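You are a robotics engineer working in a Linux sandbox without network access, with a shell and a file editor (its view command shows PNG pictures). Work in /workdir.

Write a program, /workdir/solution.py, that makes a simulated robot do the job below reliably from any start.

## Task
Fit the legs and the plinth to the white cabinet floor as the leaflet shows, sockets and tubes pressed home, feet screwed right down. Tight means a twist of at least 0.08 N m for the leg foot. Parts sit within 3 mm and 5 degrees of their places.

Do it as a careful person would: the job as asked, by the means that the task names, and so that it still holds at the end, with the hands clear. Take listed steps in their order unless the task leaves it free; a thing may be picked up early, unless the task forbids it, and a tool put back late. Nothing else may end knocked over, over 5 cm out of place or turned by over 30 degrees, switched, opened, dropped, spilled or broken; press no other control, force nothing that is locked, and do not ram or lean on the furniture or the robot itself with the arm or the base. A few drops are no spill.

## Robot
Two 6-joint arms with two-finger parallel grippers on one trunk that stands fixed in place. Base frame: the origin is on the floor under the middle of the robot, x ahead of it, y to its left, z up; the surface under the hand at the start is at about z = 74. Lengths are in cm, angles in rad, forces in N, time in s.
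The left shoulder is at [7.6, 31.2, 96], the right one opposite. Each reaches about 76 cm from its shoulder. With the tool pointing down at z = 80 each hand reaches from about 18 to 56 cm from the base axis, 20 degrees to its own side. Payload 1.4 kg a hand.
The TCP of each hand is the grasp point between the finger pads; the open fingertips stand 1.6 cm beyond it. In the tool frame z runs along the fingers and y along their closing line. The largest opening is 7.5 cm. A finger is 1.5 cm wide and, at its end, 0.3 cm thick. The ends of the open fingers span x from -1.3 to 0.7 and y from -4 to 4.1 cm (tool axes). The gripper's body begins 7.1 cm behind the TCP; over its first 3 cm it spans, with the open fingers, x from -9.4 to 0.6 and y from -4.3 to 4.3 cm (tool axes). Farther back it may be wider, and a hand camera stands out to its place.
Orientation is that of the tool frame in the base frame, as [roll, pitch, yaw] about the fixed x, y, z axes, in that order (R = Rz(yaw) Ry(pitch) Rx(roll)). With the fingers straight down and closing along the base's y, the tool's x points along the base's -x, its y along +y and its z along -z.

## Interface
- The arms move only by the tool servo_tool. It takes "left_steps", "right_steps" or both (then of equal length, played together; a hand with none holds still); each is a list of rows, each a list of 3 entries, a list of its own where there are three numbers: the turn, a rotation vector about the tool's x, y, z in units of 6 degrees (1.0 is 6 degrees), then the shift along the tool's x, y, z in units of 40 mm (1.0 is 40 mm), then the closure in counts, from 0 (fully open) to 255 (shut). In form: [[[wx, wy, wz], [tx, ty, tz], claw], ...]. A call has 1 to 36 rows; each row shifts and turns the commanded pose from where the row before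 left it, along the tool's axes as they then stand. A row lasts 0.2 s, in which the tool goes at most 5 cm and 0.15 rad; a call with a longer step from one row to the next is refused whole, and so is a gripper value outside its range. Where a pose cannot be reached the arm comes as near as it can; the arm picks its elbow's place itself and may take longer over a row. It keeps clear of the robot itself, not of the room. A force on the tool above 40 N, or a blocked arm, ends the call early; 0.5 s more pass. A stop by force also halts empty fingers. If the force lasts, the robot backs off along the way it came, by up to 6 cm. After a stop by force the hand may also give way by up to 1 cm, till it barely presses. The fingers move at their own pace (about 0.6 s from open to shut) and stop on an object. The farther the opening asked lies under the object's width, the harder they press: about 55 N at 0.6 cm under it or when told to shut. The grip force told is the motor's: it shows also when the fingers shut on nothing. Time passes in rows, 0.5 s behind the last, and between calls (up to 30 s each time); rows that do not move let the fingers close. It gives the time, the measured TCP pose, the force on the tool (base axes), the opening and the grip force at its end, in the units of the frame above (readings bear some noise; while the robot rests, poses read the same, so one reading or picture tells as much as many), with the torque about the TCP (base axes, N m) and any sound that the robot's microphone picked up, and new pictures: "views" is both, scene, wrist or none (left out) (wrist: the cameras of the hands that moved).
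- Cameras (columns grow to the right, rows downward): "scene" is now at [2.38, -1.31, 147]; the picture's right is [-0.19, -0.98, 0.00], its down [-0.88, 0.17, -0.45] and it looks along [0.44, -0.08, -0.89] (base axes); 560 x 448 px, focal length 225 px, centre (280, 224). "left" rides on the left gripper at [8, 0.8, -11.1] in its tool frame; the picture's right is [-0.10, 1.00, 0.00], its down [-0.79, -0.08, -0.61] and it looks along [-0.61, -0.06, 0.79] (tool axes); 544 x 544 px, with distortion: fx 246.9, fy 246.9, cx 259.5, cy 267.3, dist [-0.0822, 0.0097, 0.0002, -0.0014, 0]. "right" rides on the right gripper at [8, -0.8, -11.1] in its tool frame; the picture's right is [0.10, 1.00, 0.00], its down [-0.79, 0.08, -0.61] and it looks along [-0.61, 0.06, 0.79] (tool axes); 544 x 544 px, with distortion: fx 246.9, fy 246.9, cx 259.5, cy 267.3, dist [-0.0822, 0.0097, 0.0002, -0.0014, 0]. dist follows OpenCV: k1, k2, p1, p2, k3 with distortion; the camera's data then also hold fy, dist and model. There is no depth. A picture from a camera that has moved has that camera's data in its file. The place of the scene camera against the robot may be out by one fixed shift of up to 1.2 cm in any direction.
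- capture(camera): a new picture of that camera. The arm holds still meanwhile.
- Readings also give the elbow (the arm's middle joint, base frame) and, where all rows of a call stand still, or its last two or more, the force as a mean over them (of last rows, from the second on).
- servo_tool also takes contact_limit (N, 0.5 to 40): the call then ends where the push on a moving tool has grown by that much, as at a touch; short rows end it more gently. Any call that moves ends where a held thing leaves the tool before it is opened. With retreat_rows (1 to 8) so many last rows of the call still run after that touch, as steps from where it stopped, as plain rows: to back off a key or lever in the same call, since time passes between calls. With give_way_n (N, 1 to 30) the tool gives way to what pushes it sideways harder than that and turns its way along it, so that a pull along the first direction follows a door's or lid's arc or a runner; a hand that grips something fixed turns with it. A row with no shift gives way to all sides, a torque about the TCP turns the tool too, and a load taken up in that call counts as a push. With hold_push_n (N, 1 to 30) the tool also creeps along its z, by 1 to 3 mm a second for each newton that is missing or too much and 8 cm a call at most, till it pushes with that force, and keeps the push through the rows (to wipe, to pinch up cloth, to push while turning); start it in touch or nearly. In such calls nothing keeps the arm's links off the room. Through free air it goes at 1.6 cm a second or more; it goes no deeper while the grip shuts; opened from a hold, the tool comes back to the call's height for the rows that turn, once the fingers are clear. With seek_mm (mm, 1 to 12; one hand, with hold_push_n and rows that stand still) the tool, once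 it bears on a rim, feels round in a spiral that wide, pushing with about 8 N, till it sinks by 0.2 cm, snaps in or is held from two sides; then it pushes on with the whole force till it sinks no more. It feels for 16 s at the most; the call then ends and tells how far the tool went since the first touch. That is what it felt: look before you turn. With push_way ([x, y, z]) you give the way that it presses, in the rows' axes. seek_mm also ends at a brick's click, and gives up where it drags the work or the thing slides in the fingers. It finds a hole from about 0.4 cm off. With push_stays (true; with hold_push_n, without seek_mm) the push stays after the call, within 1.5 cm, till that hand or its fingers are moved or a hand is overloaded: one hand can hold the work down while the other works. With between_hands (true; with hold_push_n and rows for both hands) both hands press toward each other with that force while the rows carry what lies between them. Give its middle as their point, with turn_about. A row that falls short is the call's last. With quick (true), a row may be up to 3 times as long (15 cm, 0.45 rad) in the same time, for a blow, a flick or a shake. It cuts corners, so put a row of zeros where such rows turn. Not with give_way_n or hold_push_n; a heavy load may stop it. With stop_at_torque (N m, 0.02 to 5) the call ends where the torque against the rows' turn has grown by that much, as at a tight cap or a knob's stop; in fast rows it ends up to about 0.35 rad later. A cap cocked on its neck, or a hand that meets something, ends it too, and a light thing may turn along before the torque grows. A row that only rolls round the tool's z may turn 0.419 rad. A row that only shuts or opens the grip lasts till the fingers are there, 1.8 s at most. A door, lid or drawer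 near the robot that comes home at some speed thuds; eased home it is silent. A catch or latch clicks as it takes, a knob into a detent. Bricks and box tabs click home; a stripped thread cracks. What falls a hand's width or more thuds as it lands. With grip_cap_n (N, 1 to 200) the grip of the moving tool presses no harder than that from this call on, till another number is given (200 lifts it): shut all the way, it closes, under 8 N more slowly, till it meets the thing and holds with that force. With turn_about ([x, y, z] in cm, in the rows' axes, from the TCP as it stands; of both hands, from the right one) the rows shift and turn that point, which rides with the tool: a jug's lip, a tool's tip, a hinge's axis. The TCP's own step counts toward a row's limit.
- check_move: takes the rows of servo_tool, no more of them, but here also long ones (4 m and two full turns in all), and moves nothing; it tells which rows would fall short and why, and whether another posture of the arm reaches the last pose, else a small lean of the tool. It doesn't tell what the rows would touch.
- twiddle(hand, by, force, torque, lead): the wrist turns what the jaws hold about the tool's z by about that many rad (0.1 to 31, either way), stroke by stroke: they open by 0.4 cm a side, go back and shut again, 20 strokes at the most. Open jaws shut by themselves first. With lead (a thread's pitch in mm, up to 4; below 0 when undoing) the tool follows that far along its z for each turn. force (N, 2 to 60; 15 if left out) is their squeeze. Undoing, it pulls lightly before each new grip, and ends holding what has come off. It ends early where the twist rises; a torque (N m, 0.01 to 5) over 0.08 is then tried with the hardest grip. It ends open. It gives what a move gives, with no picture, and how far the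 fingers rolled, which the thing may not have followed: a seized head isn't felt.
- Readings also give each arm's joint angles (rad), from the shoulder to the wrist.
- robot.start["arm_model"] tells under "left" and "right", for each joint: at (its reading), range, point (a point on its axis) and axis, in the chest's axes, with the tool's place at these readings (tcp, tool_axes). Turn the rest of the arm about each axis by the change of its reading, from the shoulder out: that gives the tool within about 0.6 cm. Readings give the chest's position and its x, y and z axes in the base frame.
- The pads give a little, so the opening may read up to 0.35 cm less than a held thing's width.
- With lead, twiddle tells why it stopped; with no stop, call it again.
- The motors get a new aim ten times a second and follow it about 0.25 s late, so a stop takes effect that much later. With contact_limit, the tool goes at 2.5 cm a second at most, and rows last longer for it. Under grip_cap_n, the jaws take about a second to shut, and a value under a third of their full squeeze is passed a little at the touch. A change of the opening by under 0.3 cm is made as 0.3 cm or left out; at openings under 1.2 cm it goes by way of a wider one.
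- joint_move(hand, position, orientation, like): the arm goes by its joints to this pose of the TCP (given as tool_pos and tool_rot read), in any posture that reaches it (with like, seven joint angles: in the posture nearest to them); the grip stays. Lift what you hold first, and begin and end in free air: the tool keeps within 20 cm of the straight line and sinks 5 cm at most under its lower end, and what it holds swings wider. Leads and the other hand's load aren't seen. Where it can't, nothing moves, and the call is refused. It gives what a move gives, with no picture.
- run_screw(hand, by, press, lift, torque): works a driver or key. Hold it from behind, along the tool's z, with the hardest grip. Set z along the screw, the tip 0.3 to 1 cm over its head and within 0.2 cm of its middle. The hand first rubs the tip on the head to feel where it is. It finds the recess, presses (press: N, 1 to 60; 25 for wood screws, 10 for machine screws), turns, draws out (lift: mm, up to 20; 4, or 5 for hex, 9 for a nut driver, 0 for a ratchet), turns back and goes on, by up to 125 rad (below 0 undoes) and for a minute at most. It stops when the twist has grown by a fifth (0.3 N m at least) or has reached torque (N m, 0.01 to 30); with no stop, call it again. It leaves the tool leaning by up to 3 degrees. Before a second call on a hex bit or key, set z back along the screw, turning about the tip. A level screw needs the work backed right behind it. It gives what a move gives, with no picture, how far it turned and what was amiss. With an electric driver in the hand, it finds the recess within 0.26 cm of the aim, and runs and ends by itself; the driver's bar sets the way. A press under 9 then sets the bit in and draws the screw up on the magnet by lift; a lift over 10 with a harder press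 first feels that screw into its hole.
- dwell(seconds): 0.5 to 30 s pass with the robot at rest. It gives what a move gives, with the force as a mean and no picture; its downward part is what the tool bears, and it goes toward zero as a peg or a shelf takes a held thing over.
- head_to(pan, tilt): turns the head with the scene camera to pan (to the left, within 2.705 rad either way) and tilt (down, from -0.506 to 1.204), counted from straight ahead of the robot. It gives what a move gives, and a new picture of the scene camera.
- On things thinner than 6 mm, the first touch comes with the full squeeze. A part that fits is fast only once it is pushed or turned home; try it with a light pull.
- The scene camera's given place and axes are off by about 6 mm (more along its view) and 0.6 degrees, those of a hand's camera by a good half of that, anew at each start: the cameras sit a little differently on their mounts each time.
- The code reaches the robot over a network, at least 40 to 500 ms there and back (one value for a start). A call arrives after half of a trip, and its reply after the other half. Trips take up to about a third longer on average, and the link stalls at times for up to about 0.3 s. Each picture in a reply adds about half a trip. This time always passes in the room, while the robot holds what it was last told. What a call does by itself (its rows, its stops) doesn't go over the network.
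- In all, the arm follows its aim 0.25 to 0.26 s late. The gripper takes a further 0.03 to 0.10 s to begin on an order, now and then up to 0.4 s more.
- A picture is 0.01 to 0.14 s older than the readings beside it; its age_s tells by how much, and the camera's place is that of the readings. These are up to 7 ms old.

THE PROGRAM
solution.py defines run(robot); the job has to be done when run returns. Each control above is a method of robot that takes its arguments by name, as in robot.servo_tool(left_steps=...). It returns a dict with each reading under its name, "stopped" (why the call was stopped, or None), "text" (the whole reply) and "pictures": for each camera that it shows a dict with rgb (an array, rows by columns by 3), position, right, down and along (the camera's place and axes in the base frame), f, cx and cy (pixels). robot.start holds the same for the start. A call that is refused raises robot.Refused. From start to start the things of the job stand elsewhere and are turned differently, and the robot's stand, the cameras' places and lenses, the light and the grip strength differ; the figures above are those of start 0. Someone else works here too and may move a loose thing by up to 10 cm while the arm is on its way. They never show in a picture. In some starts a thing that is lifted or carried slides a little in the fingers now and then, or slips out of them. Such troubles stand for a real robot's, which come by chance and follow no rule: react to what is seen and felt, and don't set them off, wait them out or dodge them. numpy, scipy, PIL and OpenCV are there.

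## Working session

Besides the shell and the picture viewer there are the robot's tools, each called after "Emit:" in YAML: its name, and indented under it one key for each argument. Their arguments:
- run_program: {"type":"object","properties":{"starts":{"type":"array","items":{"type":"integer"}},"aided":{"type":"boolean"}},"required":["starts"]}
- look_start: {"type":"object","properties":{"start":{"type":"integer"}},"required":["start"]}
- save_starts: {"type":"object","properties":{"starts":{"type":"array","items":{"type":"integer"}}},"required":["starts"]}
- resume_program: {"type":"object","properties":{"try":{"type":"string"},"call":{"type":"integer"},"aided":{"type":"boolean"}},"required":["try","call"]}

Start 0 reads:
clock: 0.0
left_tool_pos: [31.25, 53.66, 95.93]
left_tool_rot: [3.114, 0.005, -3.124]
left_force: [0.0, -0.4, -0.4]
left_moment: [-0.01, -0.02, 0.0]
left_gripper_width: 7.49
left_grip_force: 0.0
left_joint angles: [-0.667, 0.398, 0.0, 1.426, 1.295, 1.59, -0.649]
left_elbow: [15.62, 37.6, 120.3]
right_tool_pos: [26.91, -45.36, 99.17]
right_tool_rot: [-3.14, -0.024, 3.129]
right_force: [-0.1, -0.2, 0.6]
right_moment: [-0.01, -0.02, 0.01]
right_gripper_width: 7.49
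right_grip_force: 0.0
right_joint angles: [-0.539, 0.11, 0.0, 1.667, 1.384, 1.585, -0.527]
right_elbow: [10.21, -32.51, 122.21]
chest position: [0.0, 0.01, 95.99]
chest axes: [[1.0, 0.0, 0.0], [0.0, 1.0, 0.0], [0.0, 0.0, 1.0]]
head pan, tilt: [-0.187, 1.103]
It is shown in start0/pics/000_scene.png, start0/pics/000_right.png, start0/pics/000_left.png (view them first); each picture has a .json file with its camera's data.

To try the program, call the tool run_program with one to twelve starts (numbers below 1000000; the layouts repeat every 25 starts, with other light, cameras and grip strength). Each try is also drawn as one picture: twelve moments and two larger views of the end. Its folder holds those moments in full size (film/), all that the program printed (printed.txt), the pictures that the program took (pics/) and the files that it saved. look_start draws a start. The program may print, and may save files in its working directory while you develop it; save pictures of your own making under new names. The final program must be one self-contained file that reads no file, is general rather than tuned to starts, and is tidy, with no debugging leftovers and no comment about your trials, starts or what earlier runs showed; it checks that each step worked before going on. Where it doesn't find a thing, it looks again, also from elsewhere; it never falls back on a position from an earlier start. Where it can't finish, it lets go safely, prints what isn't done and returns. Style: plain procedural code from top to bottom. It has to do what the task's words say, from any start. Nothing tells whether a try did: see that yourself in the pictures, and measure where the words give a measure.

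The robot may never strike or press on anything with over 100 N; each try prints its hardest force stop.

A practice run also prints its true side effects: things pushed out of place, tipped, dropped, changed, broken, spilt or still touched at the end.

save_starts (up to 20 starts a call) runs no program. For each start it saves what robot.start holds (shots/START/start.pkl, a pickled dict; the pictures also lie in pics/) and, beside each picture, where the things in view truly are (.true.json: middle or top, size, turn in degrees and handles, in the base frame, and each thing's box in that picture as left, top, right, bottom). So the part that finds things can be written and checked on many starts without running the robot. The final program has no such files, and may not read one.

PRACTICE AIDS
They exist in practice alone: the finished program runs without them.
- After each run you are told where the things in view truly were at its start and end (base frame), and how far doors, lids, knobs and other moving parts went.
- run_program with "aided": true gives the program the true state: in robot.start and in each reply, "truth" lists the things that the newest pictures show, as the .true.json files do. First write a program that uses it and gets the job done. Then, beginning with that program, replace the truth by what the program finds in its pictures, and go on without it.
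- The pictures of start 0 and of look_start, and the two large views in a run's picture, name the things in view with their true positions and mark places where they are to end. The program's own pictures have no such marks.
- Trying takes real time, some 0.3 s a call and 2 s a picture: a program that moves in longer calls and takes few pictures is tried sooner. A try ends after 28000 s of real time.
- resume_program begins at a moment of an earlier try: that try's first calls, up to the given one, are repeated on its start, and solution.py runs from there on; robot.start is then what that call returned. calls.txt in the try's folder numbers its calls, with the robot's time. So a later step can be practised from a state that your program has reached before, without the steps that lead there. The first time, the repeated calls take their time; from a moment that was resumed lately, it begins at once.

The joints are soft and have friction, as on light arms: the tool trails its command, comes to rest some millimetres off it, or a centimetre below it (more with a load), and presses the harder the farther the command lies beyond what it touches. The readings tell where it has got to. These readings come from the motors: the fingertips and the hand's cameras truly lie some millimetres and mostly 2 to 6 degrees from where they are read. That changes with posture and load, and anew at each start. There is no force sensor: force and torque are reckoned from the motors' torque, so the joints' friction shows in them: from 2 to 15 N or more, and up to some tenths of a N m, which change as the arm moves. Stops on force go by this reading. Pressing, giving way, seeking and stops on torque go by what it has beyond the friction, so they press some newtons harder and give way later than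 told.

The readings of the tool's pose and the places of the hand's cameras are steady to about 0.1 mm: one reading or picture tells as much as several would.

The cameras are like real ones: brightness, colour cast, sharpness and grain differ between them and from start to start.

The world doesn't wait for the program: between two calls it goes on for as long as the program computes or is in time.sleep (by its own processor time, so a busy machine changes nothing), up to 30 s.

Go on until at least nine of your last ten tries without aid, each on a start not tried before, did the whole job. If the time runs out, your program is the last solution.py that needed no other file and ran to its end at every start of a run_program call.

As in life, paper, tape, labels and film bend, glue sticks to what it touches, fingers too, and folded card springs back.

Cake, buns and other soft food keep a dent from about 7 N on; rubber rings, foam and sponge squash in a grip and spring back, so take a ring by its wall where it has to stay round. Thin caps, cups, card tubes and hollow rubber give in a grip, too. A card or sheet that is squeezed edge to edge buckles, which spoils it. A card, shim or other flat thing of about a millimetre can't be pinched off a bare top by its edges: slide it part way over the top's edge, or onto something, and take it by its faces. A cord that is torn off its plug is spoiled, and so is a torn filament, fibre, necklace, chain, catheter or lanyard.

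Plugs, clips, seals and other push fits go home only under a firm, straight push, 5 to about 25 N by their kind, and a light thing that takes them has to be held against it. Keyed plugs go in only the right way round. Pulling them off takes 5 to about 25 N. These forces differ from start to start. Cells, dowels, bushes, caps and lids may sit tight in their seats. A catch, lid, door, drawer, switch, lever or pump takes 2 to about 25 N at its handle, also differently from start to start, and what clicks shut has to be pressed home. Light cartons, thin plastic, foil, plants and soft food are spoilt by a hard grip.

```bash
cd /workdir; ls -laR . | head -50; cat start0/pics/*.json; nproc; free -g
```

```text
.:
total 16
drwxr-xr-x  4 agent agent 4096 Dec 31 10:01 .
drwxr-xr-x 22 root  root  4096 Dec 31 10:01 ..
drwxr-xr-x  2 agent agent 4096 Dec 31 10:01 pics
drwxr-xr-x  3 agent agent 4096 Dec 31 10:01 start0

./pics:
total 8
drwxr-xr-x 2 agent agent 4096 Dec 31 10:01 .
drwxr-xr-x 4 agent agent 4096 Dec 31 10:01 ..

./start0:
total 12
drwxr-xr-x 3 agent agent 4096 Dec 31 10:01 .
drwxr-xr-x 4 agent agent 4096 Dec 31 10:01 ..
drwxr-xr-x 2 agent agent 4096 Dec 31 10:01 pics

./start0/pics:
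total 1216
drwxr-xr-x 2 agent agent   4096 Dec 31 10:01 .
drwxr-xr-x 3 agent agent   4096 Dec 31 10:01 ..
-rw-r--r-- 1 agent agent    276 Jan  1  1970 000_left.json
-rw-r--r-- 1 agent agent 430703 Jan  1  1970 000_left.png
-rw-r--r-- 1 agent agent    276 Jan  1  1970 000_right.json
-rw-r--r-- 1 agent agent 347834 Jan  1  1970 000_right.png
-rw-r--r-- 1 agent agent    194 Jan  1  1970 000_scene.json
-rw-r--r-- 1 agent agent 439118 Jan  1  1970 000_scene.png
{"position": [23.22, 53.81, 106.92], "right": [0.0793, 0.9964, 0.0293], "down": [0.7857, -0.0806, 0.6135], "along": [0.6136, -0.0256, -0.7892], "f": 246.9, "cx": 259.5, "cy": 267.3, "fy": 246.9, "dist": [-0.0822, 0.0097, 0.0002, -0.0014, 0], "model": "radial", "age_s": 0.044}{"position": [19.11, -46.02, 110.59], "right": [-0.0853, 0.9964, 0.0017], "down": [0.8034, 0.0678, 0.5916], "along": [0.5892, 0.0518, -0.8063], "f": 246.9, "cx": 259.5, "cy": 267.3, "fy": 246.9, "dist": [-0.0822, 0.0097, 0.0002, -0.0014, 0], "model": "radial", "age_s": 0.025}{"position": [2.38, -1.31, 147.0], "right": [-0.1855, -0.9826, 0.0], "down": [-0.8771, 0.1655, -0.451], "along": [0.4431, -0.0836, -0.8925], "f": 224.9, "cx": 280.0, "cy": 224.0, "age_s": 0.028}2
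               total        used        free      shared  buff/cache   available
Mem:               3           0           3           0           0           3
Swap:              0           0           0
```

View /workdir/start0/pics/000_scene.png

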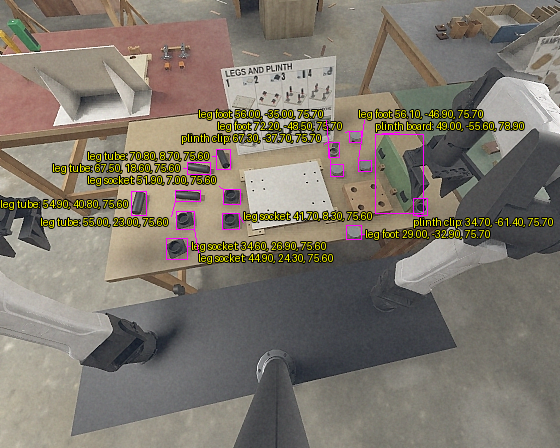

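View /workdir/start0/pics/000_right.png

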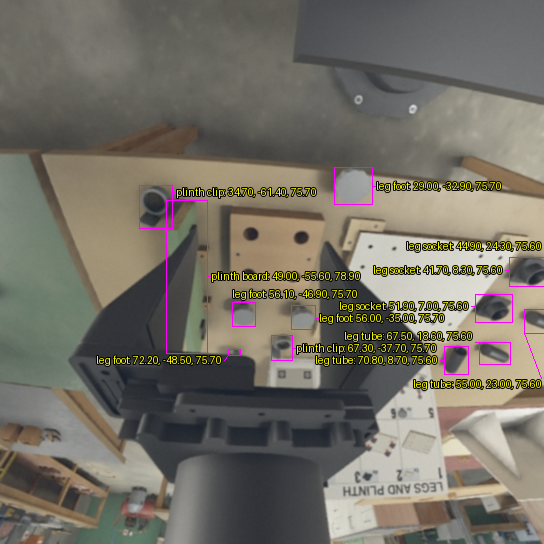

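View /workdir/start0/pics/000_left.png

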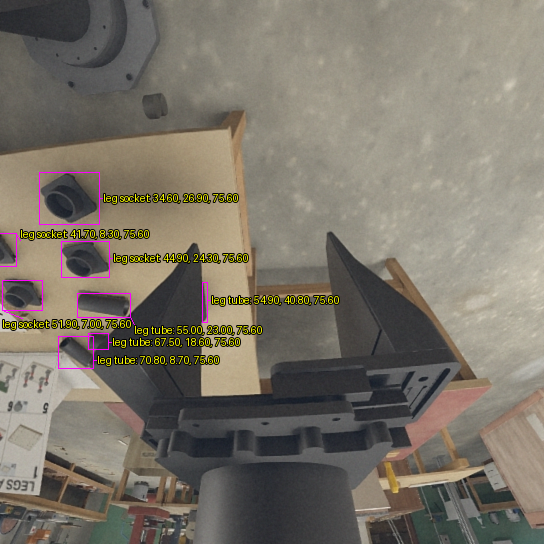

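Emit:
save_starts:
  starts: [0,1,2,3,4,5,6,7,8,9,10,11,12,13,14,15,16,17,18,19]

```text
shots/0: start.pkl, pics/000_scene.true.json, pics/000_right.true.json, pics/000_left.true.json
shots/1: start.pkl, pics/000_scene.true.json, pics/000_right.true.json, pics/000_left.true.json
shots/2: start.pkl, pics/000_scene.true.json, pics/000_right.true.json, pics/000_left.true.json
shots/3: start.pkl, pics/000_scene.true.json, pics/000_right.true.json, pics/000_left.true.json
shots/4: start.pkl, pics/000_scene.true.json, pics/000_right.true.json, pics/000_left.true.json
shots/5: start.pkl, pics/000_scene.true.json, pics/000_right.true.json, pics/000_left.true.json
shots/6: start.pkl, pics/000_scene.true.json, pics/000_right.true.json, pics/000_left.true.json
shots/7: start.pkl, pics/000_scene.true.json, pics/000_right.true.json, pics/000_left.true.json
shots/8: start.pkl, pics/000_scene.true.json, pics/000_right.true.json, pics/000_left.true.json
shots/9: start.pkl, pics/000_scene.true.json, pics/000_right.true.json, pics/000_left.true.json
shots/10: start.pkl, pics/000_scene.true.json, pics/000_right.true.json, pics/000_left.true.json
shots/11: start.pkl, pics/000_scene.true.json, pics/000_right.true.json, pics/000_left.true.json
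shots/12: start.pkl, pics/000_scene.true.json, pics/000_right.true.json, pics/000_left.true.json
shots/13: start.pkl, pics/000_scene.true.json, pics/000_right.true.json, pics/000_left.true.json
shots/14: start.pkl, pics/000_scene.true.json, pics/000_right.true.json, pics/000_left.true.json
shots/15: start.pkl, pics/000_scene.true.json, pics/000_right.true.json, pics/000_left.true.json
shots/16: start.pkl, pics/000_scene.true.json, pics/000_right.true.json, pics/000_left.true.json
shots/17: start.pkl, pics/000_scene.true.json, pics/000_right.true.json, pics/000_left.true.json
shots/18: start.pkl, pics/000_scene.true.json, pics/000_right.true.json, pics/000_left.true.json
shots/19: start.pkl, pics/000_scene.true.json, pics/000_right.true.json, pics/000_left.true.json
```

Emit:
save_starts:
  starts: [20,21,22,23,24]

```text
shots/20: start.pkl, pics/000_scene.true.json, pics/000_right.true.json, pics/000_left.true.json
shots/21: start.pkl, pics/000_scene.true.json, pics/000_right.true.json, pics/000_left.true.json
shots/22: start.pkl, pics/000_scene.true.json, pics/000_right.true.json, pics/000_left.true.json
shots/23: start.pkl, pics/000_scene.true.json, pics/000_right.true.json, pics/000_left.true.json
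shots/24: start.pkl, pics/000_scene.true.json, pics/000_right.true.json, pics/000_left.true.json
```

```bash
cd /workdir; ls shots/0 shots/0/pics; cat shots/0/pics/000_scene.true.json; echo; python3 -c "
import pickle
d=pickle.load(open('shots/0/start.pkl','rb'))
for k,v in d.items():
    if k=='pictures':
        for c,p in v.items():
            print(c,{kk:(vv if kk!='rgb' else vv.shape) for kk,vv in p.items()})
    else: print(k,repr(v))
"; python3 -V; pip list 2>/dev/null
```

```text
shots/0:
pics
start.pkl

shots/0/pics:
000_left.json
000_left.png
000_left.true.json
000_right.json
000_right.png
000_right.true.json
000_scene.json
000_scene.png
000_scene.true.json
{"time_s": 0.0, "things": [{"name": "plinth clip", "centre": [67.3, -37.7, 75.7], "size": [4.1, 5.4, 3.4], "yaw": -117.0, "tilt": 0, "foot_top_z": [74.0, 77.4], "box": [328, 142, 339, 157]}, {"name": "plinth clip", "centre": [34.7, -61.4, 75.7], "size": [4.1, 5.4, 3.4], "yaw": -113.0, "tilt": 0, "foot_top_z": [74.0, 77.4], "box": [413, 198, 427, 215]}, {"name": "plinth board", "centre": [49.0, -55.6, 78.9], "size": [30.0, 2.3, 9.8], "yaw": -180.0, "tilt": 0, "foot_top_z": [74.0, 83.8], "box": [375, 134, 423, 213]}, {"name": "leg socket", "centre": [41.7, 8.3, 75.6], "size": [5.8, 5.8, 3.1], "yaw": 178.0, "tilt": 0, "foot_top_z": [74.0, 77.1], "box": [222, 213, 239, 229]}, {"name": "leg tube", "centre": [70.8, 8.7, 75.6], "size": [3.2, 3.2, 8.4], "yaw": 13.0, "tilt": 90, "foot_top_z": [74.0, 77.2], "box": [216, 149, 230, 169]}, {"name": "leg foot", "centre": [72.2, -48.5, 75.7], "size": [4.8, 4.8, 3.4], "yaw": 37.0, "tilt": 0, "foot_top_z": [74.0, 77.4], "box": [349, 131, 361, 142]}, {"name": "leg socket", "centre": [34.6, 26.9, 75.6], "size": [5.8, 5.8, 3.1], "yaw": 19.0, "tilt": 0, "foot_top_z": [74.0, 77.1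], "box": [166, 238, 187, 259]}, {"name": "leg tube", "centre": [67.5, 18.6, 75.6], "size": [3.2, 3.2, 8.4], "yaw": -112.0, "tilt": 90, "foot_top_z": [74.0, 77.2], "box": [187, 162, 210, 174]}, {"name": "leg foot", "centre": [56.1, -46.9, 75.7], "size": [4.8, 4.8, 3.4], "yaw": 102.0, "tilt": 0, "foot_top_z": [74.0, 77.4], "box": [358, 160, 371, 171]}, {"name": "leg socket", "centre": [51.9, 7.0, 75.6], "size": [5.8, 5.8, 3.1], "yaw": -13.0, "tilt": 0, "foot_top_z": [74.0, 77.1], "box": [223, 189, 240, 204]}, {"name": "leg tube", "centre": [55.0, 23.0, 75.6], "size": [3.2, 3.2, 8.4], "yaw": -106.0, "tilt": 90, "foot_top_z": [74.0, 77.2], "box": [175, 190, 200, 201]}, {"name": "leg foot", "centre": [29.0, -32.9, 75.7], "size": [4.8, 4.8, 3.4], "yaw": -47.0, "tilt": 0, "foot_top_z": [74.0, 77.4], "box": [346, 225, 361, 239]}, {"name": "leg socket", "centre": [44.9, 24.3, 75.6], "size": [5.8, 5.8, 3.1], "yaw": 9.0, "tilt": 0, "foot_top_z": [74.0, 77.1], "box": [176, 211, 194, 229]}, {"name": "leg tube", "centre": [54.9, 40.8, 75.6], "size": [3.2, 3.2, 8.4], "yaw": 173.0, "tilt": 90, "foot_top_z": [74.0, 77.2], "box": [131, 191, 146, 215]}, {"name": "leg foot", "centre": [56.0, -35.0, 75.7], "size": [4.8, 4.8, 3.4], "yaw": 52.0, "tilt": 0, "foot_top_z": [74.0, 77.4], "box": [330, 164, 343, 176]}]}
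stopped None
text 'clock: 0.0\nleft_tool_pos: [31.25, 53.66, 95.93]\nleft_tool_rot: [3.114, 0.005, -3.124]\nleft_force: [0.0, -0.4, -0.4]\nleft_moment: [-0.01, -0.02, 0.0]\nleft_gripper_width: 7.49\nleft_grip_force: 0.0\nleft_joint angles: [-0.667, 0.398, 0.0, 1.426, 1.295, 1.59, -0.649]\nleft_elbow: [15.62, 37.6, 120.3]\nright_tool_pos: [26.91, -45.36, 99.17]\nright_tool_rot: [-3.14, -0.024, 3.129]\nright_force: [-0.1, -0.2, 0.6]\nright_moment: [-0.01, -0.02, 0.01]\nright_gripper_width: 7.49\nright_grip_force: 0.0\nright_joint angles: [-0.539, 0.11, 0.0, 1.667, 1.384, 1.585, -0.527]\nright_elbow: [10.21, -32.51, 122.21]\nchest position: [0.0, 0.01, 95.99]\nchest axes: [[1.0, 0.0, 0.0], [0.0, 1.0, 0.0], [0.0, 0.0, 1.0]]\nhead pan, tilt: [-0.187, 1.103]'
clock 0.0
left_tool_pos [31.25, 53.66, 95.93]
left_tool_rot [3.114, 0.005, -3.124]
left_force [0.0, -0.4, -0.4]
left_moment [-0.01, -0.02, 0.0]
left_gripper_width 7.49
left_grip_force 0.0
left_joint angles [-0.667, 0.398, 0.0, 1.426, 1.295, 1.59, -0.649]
left_elbow [15.62, 37.6, 120.3]
right_tool_pos [26.91, -45.36, 99.17]
right_tool_rot [-3.14, -0.024, 3.129]
right_force [-0.1, -0.2, 0.6]
right_moment [-0.01, -0.02, 0.01]
right_gripper_width 7.49
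right_grip_force 0.0
right_joint angles [-0.539, 0.11, 0.0, 1.667, 1.384, 1.585, -0.527]
right_elbow [10.21, -32.51, 122.21]
chest position [0.0, 0.01, 95.99]
chest axes [[1.0, 0.0, 0.0], [0.0, 1.0, 0.0], [0.0, 0.0, 1.0]]
head pan, tilt [-0.187, 1.103]
scene {'position': array([  2.38,  -1.31, 147.  ]), 'right': array([-0.1855, -0.9826,  0.    ]), 'down': array([-0.8771,  0.1655, -0.451 ]), 'along': array([ 0.4431, -0.0836, -0.8925]), 'f': 224.9, 'cx': 280.0, 'cy': 224.0, 'age_s': 0.028, 'rgb': (448, 560, 3)}
right {'position': array([ 19.11, -46.02, 110.59]), 'right': array([-0.0853,  0.9964,  0.0017]), 'down': array([0.8034, 0.0678, 0.5916]), 'along': array([ 0.5892,  0.0518, -0.8063]), 'f': 246.9, 'cx': 259.5, 'cy': 267.3, 'fy': 246.9, 'dist': array([-0.0822,  0.0097,  0.0002, -0.0014,  0.    ]), 'model': 'radial', 'age_s': 0.025, 'rgb': (544, 544, 3)}
left {'position': array([ 23.22,  53.81, 106.92]), 'right': array([0.0793, 0.9964, 0.0293]), 'down': array([ 0.7857, -0.0806,  0.6135]), 'along': array([ 0.6136, -0.0256, -0.7892]), 'f': 246.9, 'cx': 259.5, 'cy': 267.3, 'fy': 246.9, 'dist': array([-0.0822,  0.0097,  0.0002, -0.0014,  0.    ]), 'model': 'radial', 'age_s': 0.044, 'rgb': (544, 544, 3)}
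arm_model {'left': {'at': [-0.66672, 0.39881, 0.0, 1.42593, 1.29556, 1.58947, -0.64944], 'range': [[-2.58309, 3.01942], [-1.53589, 2.05949], [0.0, 0.0], [0.03491, 3.05433], [-1.53589, 1.53589], [0.03491, 3.10669], [-2.05949, 2.05949]], 'point': [[6.0, 30.0, -4.09], [7.57, 31.23, 0.0], [7.57, 31.23, 0.0], [15.63, 37.57, 24.33], [35.45, 53.17, 23.98], [38.68, 55.71, 16.67], [35.59, 53.37, 13.05]], 'axis': [[0.0, 0.0, -1.0], [-0.6184, 0.7859, 0.0], [0.0, 0.0, 0.0], [-0.6184, 0.7859, 0.0], [-0.6184, 0.7859, 0.0], [0.7857, 0.6182, 0.0213], [-0.0051, -0.0279, 0.9996]], 'slides': [False, False, False, False, False, False, False], 'tcp': [31.26, 53.66, -0.07], 'tool_axes': [[-0.9998, -0.0174, -0.0056], [-0.0176, 0.9995, 0.0278], [0.0051, 0.0279, -0.9996]]}, 'right': {'at': [-0.53913, 0.11048, 0.0, 1.66714, 1.3844, 1.58493, -0.52622], 'range': [[-2.58309, 3.01942], [-1.53589, 2.05949], [0.0, 0.0], [0.03491, 3.05433], [-1.53589, 1.53589], [0.03491, 3.10669], [-2.05949, 2.05949]], 'point': [[6.0, -30.0, -4.09], [7.72, -31.02, 0.0], [7.72, -31.02, 0.0], [10.22, -32.52, 26.24], [31.85, -45.46, 27.08], [35.11, -47.42, 19.6], [31.63, -45.39, 16.15]], 'axis': [[0.0, 0.0, 1.0], [0.5134, 0.8581, 0.0], [0.0, 0.0, 0.0], [0.5134, 0.8581, 0.0], [0.5134, 0.8581, 0.0], [-0.858, 0.5133, 0.0206], [-0.0249, -0.0016, -0.9997]], 'slides': [False, False, False, False, False, False, False], 'tcp': [26.91, -45.36, 3.16], 'tool_axes': [[-0.9996, 0.0128, 0.0249], [0.0128, 0.9999, -0.0019], [-0.0249, -0.0016, -0.9997]]}}
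Python 3.13.15
```

```bash
cd /workdir; python3 -c "
import numpy, scipy, cv2, PIL
print(numpy.__version__, scipy.__version__, cv2.__version__, PIL.__version__)
"; python3 -c "import matplotlib" ; python3 -c "import torch"; python3 -c "import sklearn"; which gcc g++ cc; df -h . ; mkdir -p v; python3 -c "
import cv2
im=cv2.imread('shots/0/pics/000_scene.png')
c=im[40:290,100:450]
cv2.imwrite('v/a.png',cv2.resize(c,None,fx=4,fy=4,interpolation=cv2.INTER_CUBIC))
"
```

```text
2.3.5 1.16.1 4.12.0 12.3.0
Filesystem      Size  Used Avail Use% Mounted on
/dev/vda        252G  1.4G   80G   2% /Traceback (most recent call last):
  File "<string>", line 1, in <module>
    import matplotlib
ModuleNotFoundError: No module named 'matplotlib'
Traceback (most recent call last):
  File "<string>", line 1, in <module>
    import torch
ModuleNotFoundError: No module named 'torch'
Traceback (most recent call last):
  File "<string>", line 1, in <module>
    import sklearn
ModuleNotFoundError: No module named 'sklearn'
which: no gcc in (/usr/local/sbin:/usr/local/bin:/usr/sbin:/usr/bin:/sbin:/bin)
which: no g++ in (/usr/local/sbin:/usr/local/bin:/usr/sbin:/usr/bin:/sbin:/bin)
which: no cc in (/usr/local/sbin:/usr/local/bin:/usr/sbin:/usr/bin:/sbin:/bin)
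```

View /workdir/v/a.png

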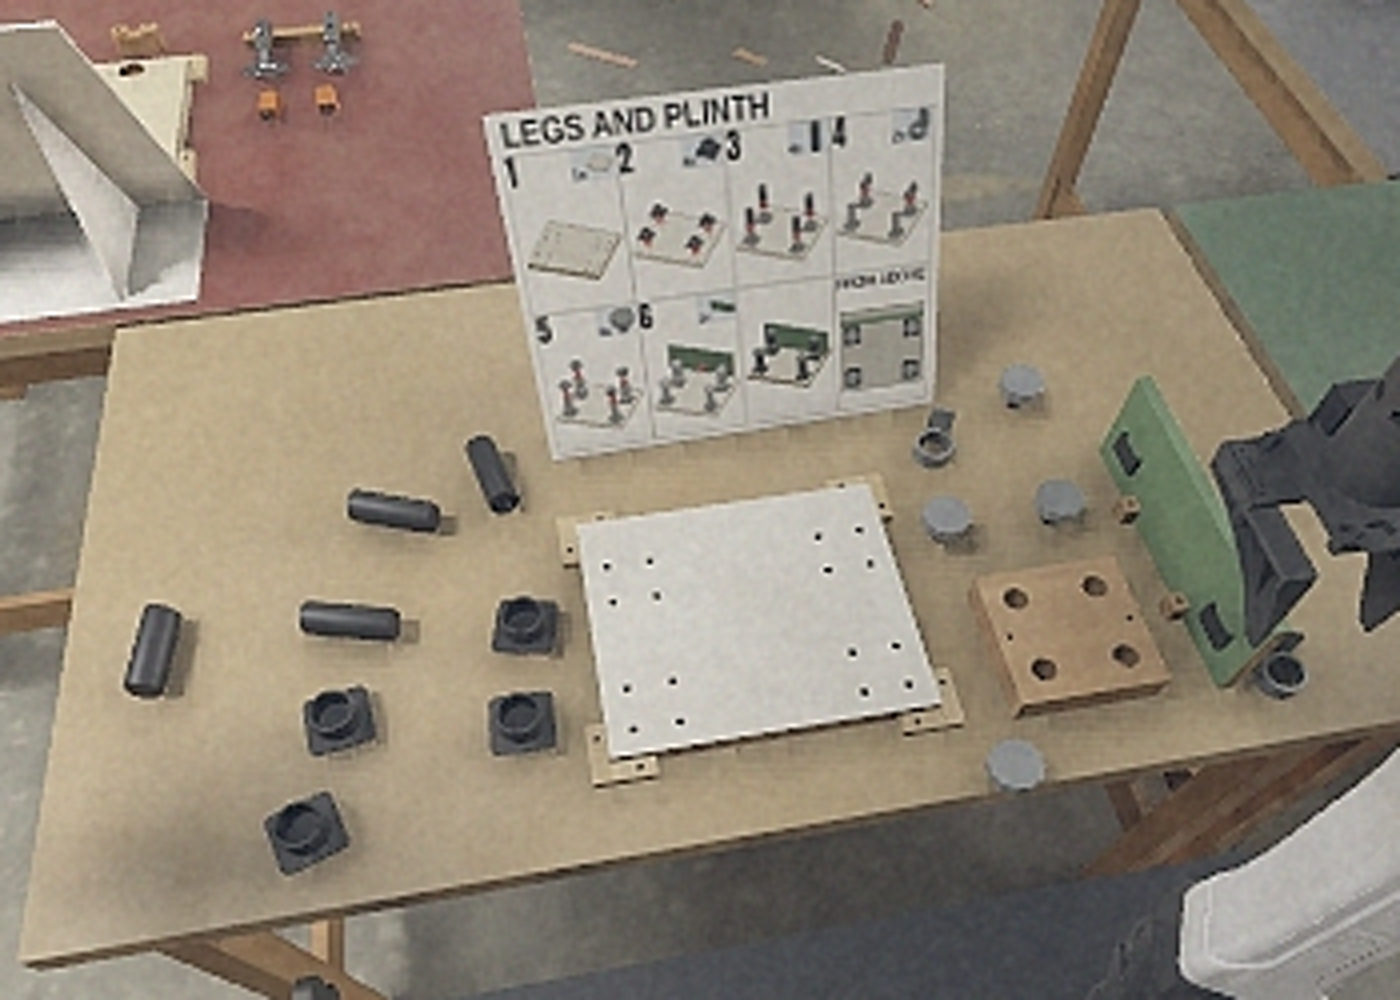

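```bash
cd /workdir; cat > mont.py <<'E'
import cv2, numpy as np, sys
def montage(ims, cols, out):
    h=max(i.shape[0] for i in ims); w=max(i.shape[1] for i in ims)
    rows=(len(ims)+cols-1)//cols
    M=np.zeros((rows*h,cols*w,3),np.uint8)
    for k,i in enumerate(ims):
        M[(k//cols)*h:(k//cols)*h+i.shape[0],(k%cols)*w:(k%cols)*w+i.shape[1]]=i
    cv2.imwrite(out,M)
E
python3 -c "
from mont import *
ims=[]
for s in range(1,25):
    im=cv2.imread(f'shots/{s}/pics/000_scene.png')[30:310,60:520].copy()
    cv2.putText(im,str(s),(5,20),0,0.7,(0,0,255),2)
    ims.append(im)
montage(ims[:12],3,'v/a.png'); montage(ims[12:],3,'v/b.png')
"
python3 -c "
import json
for s in range(25):
    t=json.load(open(f'shots/{s}/pics/000_scene.true.json'))['things']
    print(s)
    for n in ['leg socket','leg tube','leg foot','plinth clip','plinth board']:
        print('  ',n[-6:],' '.join('(%.0f,%.0f,%.1f|%d,%d)'%(*x['centre'],x['yaw'],x['tilt']) for x in t if x['name']==n), {tuple(x['size']) for x in t if x['name']==n})
"
```

```text
0
   socket (42,8,75.6|178,0) (35,27,75.6|19,0) (52,7,75.6|-13,0) (45,24,75.6|9,0) {(5.8, 5.8, 3.1)}
   g tube (71,9,75.6|13,90) (68,19,75.6|-112,90) (55,23,75.6|-106,90) (55,41,75.6|173,90) {(3.2, 3.2, 8.4)}
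   g foot (72,-48,75.7|37,0) (56,-47,75.7|102,0) (29,-33,75.7|-47,0) (56,-35,75.7|52,0) {(4.8, 4.8, 3.4)}
   h clip (67,-38,75.7|-117,0) (35,-61,75.7|-113,0) {(4.1, 5.4, 3.4)}
    board (49,-56,78.9|-180,0) {(30.0, 2.3, 9.8)}
1
   socket (34,27,75.6|-88,0) (34,37,75.6|-104,0) (45,22,75.6|109,0) (43,36,75.6|163,0) {(5.8, 5.8, 3.1)}
   g tube (57,25,75.6|61,90) (59,30,75.6|27,90) (51,38,75.6|94,90) (60,42,75.6|76,90) {(3.2, 3.2, 8.4)}
   g foot (52,-28,75.7|95,0) (44,-51,75.7|-95,0) (27,-14,75.7|9,0) (46,-26,75.7|-154,58) {(4.8, 4.8, 3.4)}
   h clip (26,-24,75.7|168,0) (63,-20,75.7|139,0) {(4.1, 5.4, 3.4)}
    board (44,-41,78.9|-180,0) {(30.0, 2.3, 9.8)}
2
   socket (35,24,75.6|-11,0) (46,38,75.6|142,0) (47,16,75.6|-14,0) (43,28,75.6|3,0) {(5.8, 5.8, 3.1)}
   g tube (54,22,75.6|87,90) (66,24,75.6|41,90) (61,32,75.6|134,90) (66,46,75.6|40,90) {(3.2, 3.2, 8.4)}
   g foot (49,-53,75.7|129,0) (57,-26,75.7|-152,0) (29,-34,75.7|60,0) (53,-39,75.7|-98,0) {(4.8, 4.8, 3.4)}
   h clip (69,-12,75.7|-175,0) (66,-36,75.7|-105,0) {(4.1, 5.4, 3.4)}
    board (49,-46,78.9|-180,0) {(30.0, 2.3, 9.8)}
3
   socket (30,10,75.6|58,0) (30,20,75.6|-94,0) (46,14,75.6|176,0) (41,24,75.6|96,0) {(5.8, 5.8, 3.1)}
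   g tube (63,10,75.6|45,90) (54,10,75.6|-73,90) (57,20,75.6|150,90) (44,35,75.6|-57,90) {(3.2, 3.2, 8.4)}
   g foot (48,-47,75.7|-168,0) (27,-42,75.7|-33,56) (27,-35,75.7|170,0) (52,-65,75.7|-64,0) {(4.8, 4.8, 3.4)}
   h clip (54,-38,75.7|24,0) (62,-47,75.7|-69,0) {(4.1, 5.4, 3.4)}
    board (44,-56,78.9|-180,0) {(30.0, 2.3, 9.8)}
4
   socket (27,5,75.6|-78,1) (34,19,75.6|22,0) (50,13,75.6|157,0) (45,22,75.6|-95,0) {(5.8, 5.8, 3.1)}
   g tube (60,15,75.6|3,90) (53,22,78.2|-94,0) (54,27,78.2|-81,0) (39,30,78.2|-53,0) {(3.2, 3.2, 8.4)}
   g foot (64,-26,75.7|74,0) (46,-36,75.7|-96,58) (24,-42,75.7|171,0) {(4.8, 4.8, 3.4)}
   h clip (58,-34,75.7|-179,0) (54,-41,75.7|-110,0) {(4.1, 5.4, 3.4)}
    board (44,-51,78.9|-180,0) {(30.0, 2.3, 9.8)}
5
   socket (28,16,75.6|-1,0) (30,30,75.6|-78,0) (41,18,75.6|1,0) (47,29,75.6|-52,0) {(5.8, 5.8, 3.1)}
   g tube (63,14,75.6|20,90) (52,19,78.2|-106,0) (59,23,75.6|133,90) (63,31,75.6|150,90) {(3.2, 3.2, 8.4)}
   g foot (63,-13,75.7|-116,0) (29,-59,75.7|140,0) (27,-41,75.7|125,58) (38,-62,75.7|57,0) {(4.8, 4.8, 3.4)}
   h clip (47,-32,75.7|-156,0) (57,-41,75.7|79,0) {(4.1, 5.4, 3.4)}
    board (44,-51,78.9|-180,0) {(30.0, 2.3, 9.8)}
6
   socket (30,12,75.6|-171,0) (30,20,75.6|27,0) (40,9,75.6|-107,0) (39,21,75.6|-8,0) {(5.8, 5.8, 3.1)}
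   g tube (51,6,75.6|-23,90) (72,5,75.6|165,90) (64,19,75.6|-59,90) (49,20,75.6|171,90) {(3.2, 3.2, 8.4)}
   g foot (52,-49,75.7|-127,0) (43,-66,75.7|130,0) (38,-51,76.0|3,18) (26,-32,75.7|-58,0) {(4.8, 4.8, 3.4)}
   h clip (50,-41,75.7|76,0) (24,-41,75.7|151,0) {(4.1, 5.4, 3.4)}
    board (44,-56,78.9|-180,0) {(30.0, 2.3, 9.8)}
7
   socket (38,14,75.6|56,0) (46,31,75.6|-40,0) (48,9,75.6|-107,0) (47,20,75.6|-93,0) {(5.8, 5.8, 3.1)}
   g tube (74,10,75.6|-141,90) (64,11,75.6|154,90) (81,20,75.6|112,90) (56,30,75.6|178,90) {(3.2, 3.2, 8.4)}
   g foot (61,-42,75.7|86,0) (38,-33,75.7|-8,0) (36,-17,75.7|-10,0) (36,-48,75.7|-141,0) {(4.8, 4.8, 3.4)}
   h clip (55,-69,75.7|0,0) (74,-50,75.7|-155,0) {(4.1, 5.4, 3.4)}
    board (54,-56,78.9|-180,0) {(30.0, 2.3, 9.8)}
8
   socket (30,17,75.6|36,0) (31,32,75.6|-39,0) (41,16,75.6|10,0) (45,41,75.6|50,0) {(5.8, 5.8, 3.1)}
   g tube (66,16,75.6|-74,90) (56,22,75.6|90,90) (43,25,75.6|27,90) (55,32,75.6|-173,90) {(3.2, 3.2, 8.4)}
   g foot (47,-40,75.7|53,0) (26,-24,75.7|-161,56) (33,-42,75.7|-25,58) (60,-52,75.7|155,0) {(4.8, 4.8, 3.4)}
   h clip (63,-35,75.7|90,0) (63,-26,75.7|127,0) {(4.1, 5.4, 3.4)}
    board (44,-46,78.9|-180,0) {(30.0, 2.3, 9.8)}
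9
   socket (28,13,75.6|-162,0) (28,26,75.6|20,0) (38,10,75.6|56,0) (39,26,75.6|-65,0) {(5.8, 5.8, 3.1)}
   g tube (52,10,78.2|-71,0) (48,15,78.2|-90,0) (48,24,75.6|-116,90) (34,36,75.6|-42,90) {(3.2, 3.2, 8.4)}
   g foot (34,-33,75.7|150,58) (35,-46,76.5|-90,0) (22,-31,75.7|22,0) (28,-46,76.5|-90,0) {(4.8, 4.8, 3.4)}
   h clip (65,-40,75.7|51,0) (45,-42,75.7|25,0) {(4.1, 5.4, 3.4)}
    board (39,-56,78.9|-180,0) {(30.0, 2.3, 9.8)}
10
   socket (31,23,75.6|-96,0) (32,37,75.6|-142,0) (40,24,75.6|-67,0) (48,37,75.6|138,0) {(5.8, 5.8, 3.1)}
   g tube (54,26,75.6|-113,90) (48,24,78.2|-80,0) (63,41,75.6|159,90) (54,52,75.6|-155,90) {(3.2, 3.2, 8.4)}
   g foot (28,-50,75.7|-59,0) (63,-16,75.7|160,0) (51,-25,75.7|115,0) (21,-11,75.7|-75,0) {(4.8, 4.8, 3.4)}
   h clip (44,-48,75.7|-18,0) (48,-33,75.7|-8,0) {(4.1, 5.4, 3.4)}
    board (39,-41,78.9|-180,0) {(30.0, 2.3, 9.8)}
11
   socket (40,26,75.6|-52,0) (43,43,75.6|-140,0) (45,16,75.6|16,0) (53,35,75.6|112,0) {(5.8, 5.8, 3.1)}
   g tube (78,21,75.6|-9,90) (63,21,75.6|125,90) (63,31,75.6|113,90) (67,42,75.6|148,90) {(3.2, 3.2, 8.4)}
   g foot (45,-29,76.5|-90,0) (32,-38,75.7|61,58) (29,-12,75.7|157,0) (32,-22,75.7|-76,0) {(4.8, 4.8, 3.4)}
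   h clip (56,-36,75.7|70,0) (32,-29,75.7|28,0) {(4.1, 5.4, 3.4)}
    board (49,-46,78.9|-180,0) {(30.0, 2.3, 9.8)}
12
   socket (24,10,75.6|55,0) (27,27,75.6|-30,0) (38,5,75.6|-177,0) (44,24,75.6|106,0) {(5.8, 5.8, 3.1)}
   g tube (50,6,75.6|-160,90) (51,14,75.6|13,90) (60,23,75.6|-167,90) (46,32,75.6|24,90) {(3.2, 3.2, 8.4)}
   g foot (45,-39,75.7|79,0) (33,-38,75.7|-140,58) (22,-24,75.7|86,0) {(4.8, 4.8, 3.4)}
   h clip (24,-69,75.7|-102,0) (54,-50,75.7|-2,0) {(4.1, 5.4, 3.4)}
    board (39,-61,78.9|-180,0) {(30.0, 2.3, 9.8)}
13
   socket (24,9,75.6|-20,0) (30,33,75.6|-32,0) (37,11,75.6|-160,0) (29,21,75.6|151,0) {(5.8, 5.8, 3.1)}
   g tube (48,10,75.6|174,90) (50,15,78.2|-95,0) (45,22,75.6|18,90) (53,34,75.6|60,90) {(3.2, 3.2, 8.4)}
   g foot (22,-29,75.7|171,0) (41,-46,75.7|19,58) (21,-35,75.7|-160,58) (25,-62,75.7|9,0) {(4.8, 4.8, 3.4)}
   h clip (48,-39,75.7|35,0) (56,-47,75.7|-112,0) {(4.1, 5.4, 3.4)}
    board (39,-56,78.9|-180,0) {(30.0, 2.3, 9.8)}
14
   socket (33,11,75.6|25,0) (40,25,75.6|112,0) (43,6,75.6|-170,0) (52,25,75.6|33,0) {(5.8, 5.8, 3.1)}
   g tube (53,8,75.6|-180,90) (58,16,78.2|-94,0) (65,11,75.6|-174,90) (64,22,75.6|-71,90) {(3.2, 3.2, 8.4)}
   g foot (63,-37,75.7|1,0) (31,-25,75.7|48,0) (66,-47,75.7|-14,0) {(4.8, 4.8, 3.4)}
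   h clip (68,-16,75.7|-8,0) (55,-47,75.7|28,0) {(4.1, 5.4, 3.4)}
    board (49,-56,78.9|-180,0) {(30.0, 2.3, 9.8)}
15
   socket (34,17,75.6|-51,0) (36,42,75.6|98,0) (42,21,75.6|-89,0) (38,30,75.6|-5,0) {(5.8, 5.8, 3.1)}
   g tube (51,17,75.6|100,90) (63,20,78.2|-84,0) (63,34,75.6|-153,90) (52,29,75.6|158,90) {(3.2, 3.2, 8.4)}
   g foot (49,-25,75.7|21,0) (60,-26,75.7|-126,0) (27,-30,75.7|-67,58) (46,-39,75.7|-79,58) {(4.8, 4.8, 3.4)}
   h clip (62,2,75.7|169,0) (54,-38,75.7|153,0) {(4.1, 5.4, 3.4)}
    board (44,-46,78.9|-180,0) {(30.0, 2.3, 9.8)}
16
   socket (42,10,75.6|149,0) (40,22,75.6|-159,0) (58,7,75.6|-120,0) (49,28,75.6|176,0) {(5.8, 5.8, 3.1)}
   g tube (70,8,75.6|-18,90) (72,21,75.6|78,90) (55,20,75.6|-167,90) (56,32,75.6|113,90) {(3.2, 3.2, 8.4)}
   g foot (50,-39,76.5|-90,0) (36,-12,75.7|-106,0) (36,-36,75.7|-171,58) (56,-48,75.7|108,0) {(4.8, 4.8, 3.4)}
   h clip (58,-37,75.7|148,0) (77,-39,75.7|-82,0) {(4.1, 5.4, 3.4)}
    board (54,-56,78.9|-180,0) {(30.0, 2.3, 9.8)}
17
   socket (39,13,75.6|-26,0) (34,24,75.6|131,0) (49,8,75.6|-59,0) (56,29,75.6|-108,0) {(5.8, 5.8, 3.1)}
   g tube (60,8,75.6|160,90) (69,13,78.2|-77,0) (66,27,75.6|76,90) (43,42,75.6|-6,90) {(3.2, 3.2, 8.4)}
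   g foot (32,-24,75.7|142,0) (52,-40,75.7|139,58) (40,-66,75.7|-2,0) (31,-37,75.7|-21,0) {(4.8, 4.8, 3.4)}
   h clip (58,-41,75.7|138,0) (69,-44,75.7|-8,0) {(4.1, 5.4, 3.4)}
    board (49,-56,78.9|-180,0) {(30.0, 2.3, 9.8)}
18
   socket (38,26,75.6|21,0) (37,39,75.6|39,0) (47,28,75.6|-93,0) (48,36,75.6|-90,0) {(5.8, 5.8, 3.1)}
   g tube (56,21,75.6|115,90) (62,29,75.6|-173,90) (50,44,75.6|163,90) (65,51,75.6|55,90) {(3.2, 3.2, 8.4)}
   g foot (58,-23,75.7|-155,0) (71,-22,75.7|10,0) (31,-15,75.7|-20,0) (31,-34,75.7|-84,0) {(4.8, 4.8, 3.4)}
   h clip (32,-8,75.7|80,0) (70,-34,75.7|-145,0) {(4.1, 5.4, 3.4)}
    board (49,-41,78.9|-180,0) {(30.0, 2.3, 9.8)}
19
   socket (40,11,75.6|-122,0) (42,30,75.6|-156,0) (54,9,75.6|66,0) (53,21,75.6|69,0) {(5.8, 5.8, 3.1)}
   g tube (70,7,75.6|141,90) (62,17,78.2|-90,0) (61,29,75.6|-79,90) (80,28,75.6|48,90) {(3.2, 3.2, 8.4)}
   g foot (51,-33,75.7|-2,58) (34,-12,75.7|-115,0) (34,-33,75.7|134,0) (35,-45,75.7|90,0) {(4.8, 4.8, 3.4)}
   h clip (66,-38,75.7|1,0) (80,-38,75.7|46,0) {(4.1, 5.4, 3.4)}
    board (54,-56,78.9|-180,0) {(30.0, 2.3, 9.8)}
20
   socket (36,20,75.6|-90,0) (34,31,75.6|87,0) (47,15,75.6|-82,0) (56,24,75.6|-54,0) {(5.8, 5.8, 3.1)}
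   g tube (59,12,75.6|-33,90) (68,13,75.6|59,90) (73,24,75.6|140,90) (61,33,75.6|173,90) {(3.2, 3.2, 8.4)}
   g foot (57,-33,75.7|-72,0) (36,-29,75.8|113,51) (67,-42,75.7|-145,0) (41,-62,75.7|-23,0) {(4.8, 4.8, 3.4)}
   h clip (30,-39,75.7|-160,0) (68,-26,75.7|-1,0) {(4.1, 5.4, 3.4)}
    board (49,-51,78.9|-180,0) {(30.0, 2.3, 9.8)}
21
   socket (31,16,75.6|-114,0) (29,26,75.6|-164,0) (45,8,75.6|-130,0) (46,19,75.6|103,0) {(5.8, 5.8, 3.1)}
   g tube (56,8,75.6|148,90) (68,12,75.6|155,90) (56,25,75.6|2,90) (51,35,75.6|-170,90) {(3.2, 3.2, 8.4)}
   g foot (65,-47,75.7|177,0) (41,-33,75.7|-42,58) (26,-39,75.7|-54,0) (55,-34,75.7|5,0) {(4.8, 4.8, 3.4)}
   h clip (41,-65,75.7|-18,0) (51,-43,75.7|-106,0) {(4.1, 5.4, 3.4)}
    board (44,-56,78.9|-180,0) {(30.0, 2.3, 9.8)}
22
   socket (26,14,75.6|-156,0) (25,26,75.6|-143,0) (36,10,75.6|-63,0) (35,25,75.6|-79,0) {(5.8, 5.8, 3.1)}
   g tube (62,1,75.6|161,90) (48,10,75.6|54,90) (50,21,75.6|-56,90) (46,32,75.6|24,90) {(3.2, 3.2, 8.4)}
   g foot (40,-39,75.7|-75,56) (22,-31,75.7|-67,0) (28,-46,76.5|-90,0) {(4.8, 4.8, 3.4)}
   h clip (58,-34,75.7|15,0) (58,-16,75.7|-173,0) {(4.1, 5.4, 3.4)}
    board (39,-56,78.9|-180,0) {(30.0, 2.3, 9.8)}
23
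   socket (36,10,75.6|161,0) (31,19,75.6|-92,0) (46,10,75.6|69,0) (40,24,75.6|178,0) {(5.8, 5.8, 3.1)}
   g tube (63,3,75.6|-87,90) (61,15,75.6|129,90) (49,23,75.6|-56,90) (71,22,75.6|147,90) {(3.2, 3.2, 8.4)}
   g foot (26,-30,75.7|110,0) (60,-43,75.7|-97,0) (56,-36,75.7|-97,0) (46,-67,75.7|-159,0) {(4.8, 4.8, 3.4)}
   h clip (63,-11,75.7|144,0) (49,-37,75.7|20,0) {(4.1, 5.4, 3.4)}
    board (44,-56,78.9|-180,0) {(30.0, 2.3, 9.8)}
24
   socket (36,13,75.6|77,0) (35,23,75.6|139,0) (46,12,75.6|84,0) (45,25,75.6|-97,0) {(5.8, 5.8, 3.1)}
   g tube (61,15,75.6|-97,90) (52,24,75.6|93,90) (63,29,75.6|173,90) (48,34,75.6|31,90) {(3.2, 3.2, 8.4)}
   g foot (49,-28,75.7|142,58) (58,-31,75.7|-171,0) (31,-13,75.7|-92,0) (42,-60,75.7|4,0) {(4.8, 4.8, 3.4)}
   h clip (64,-57,75.7|53,0) (57,-39,75.7|151,0) {(4.1, 5.4, 3.4)}
    board (49,-51,78.9|-180,0) {(30.0, 2.3, 9.8)}
```

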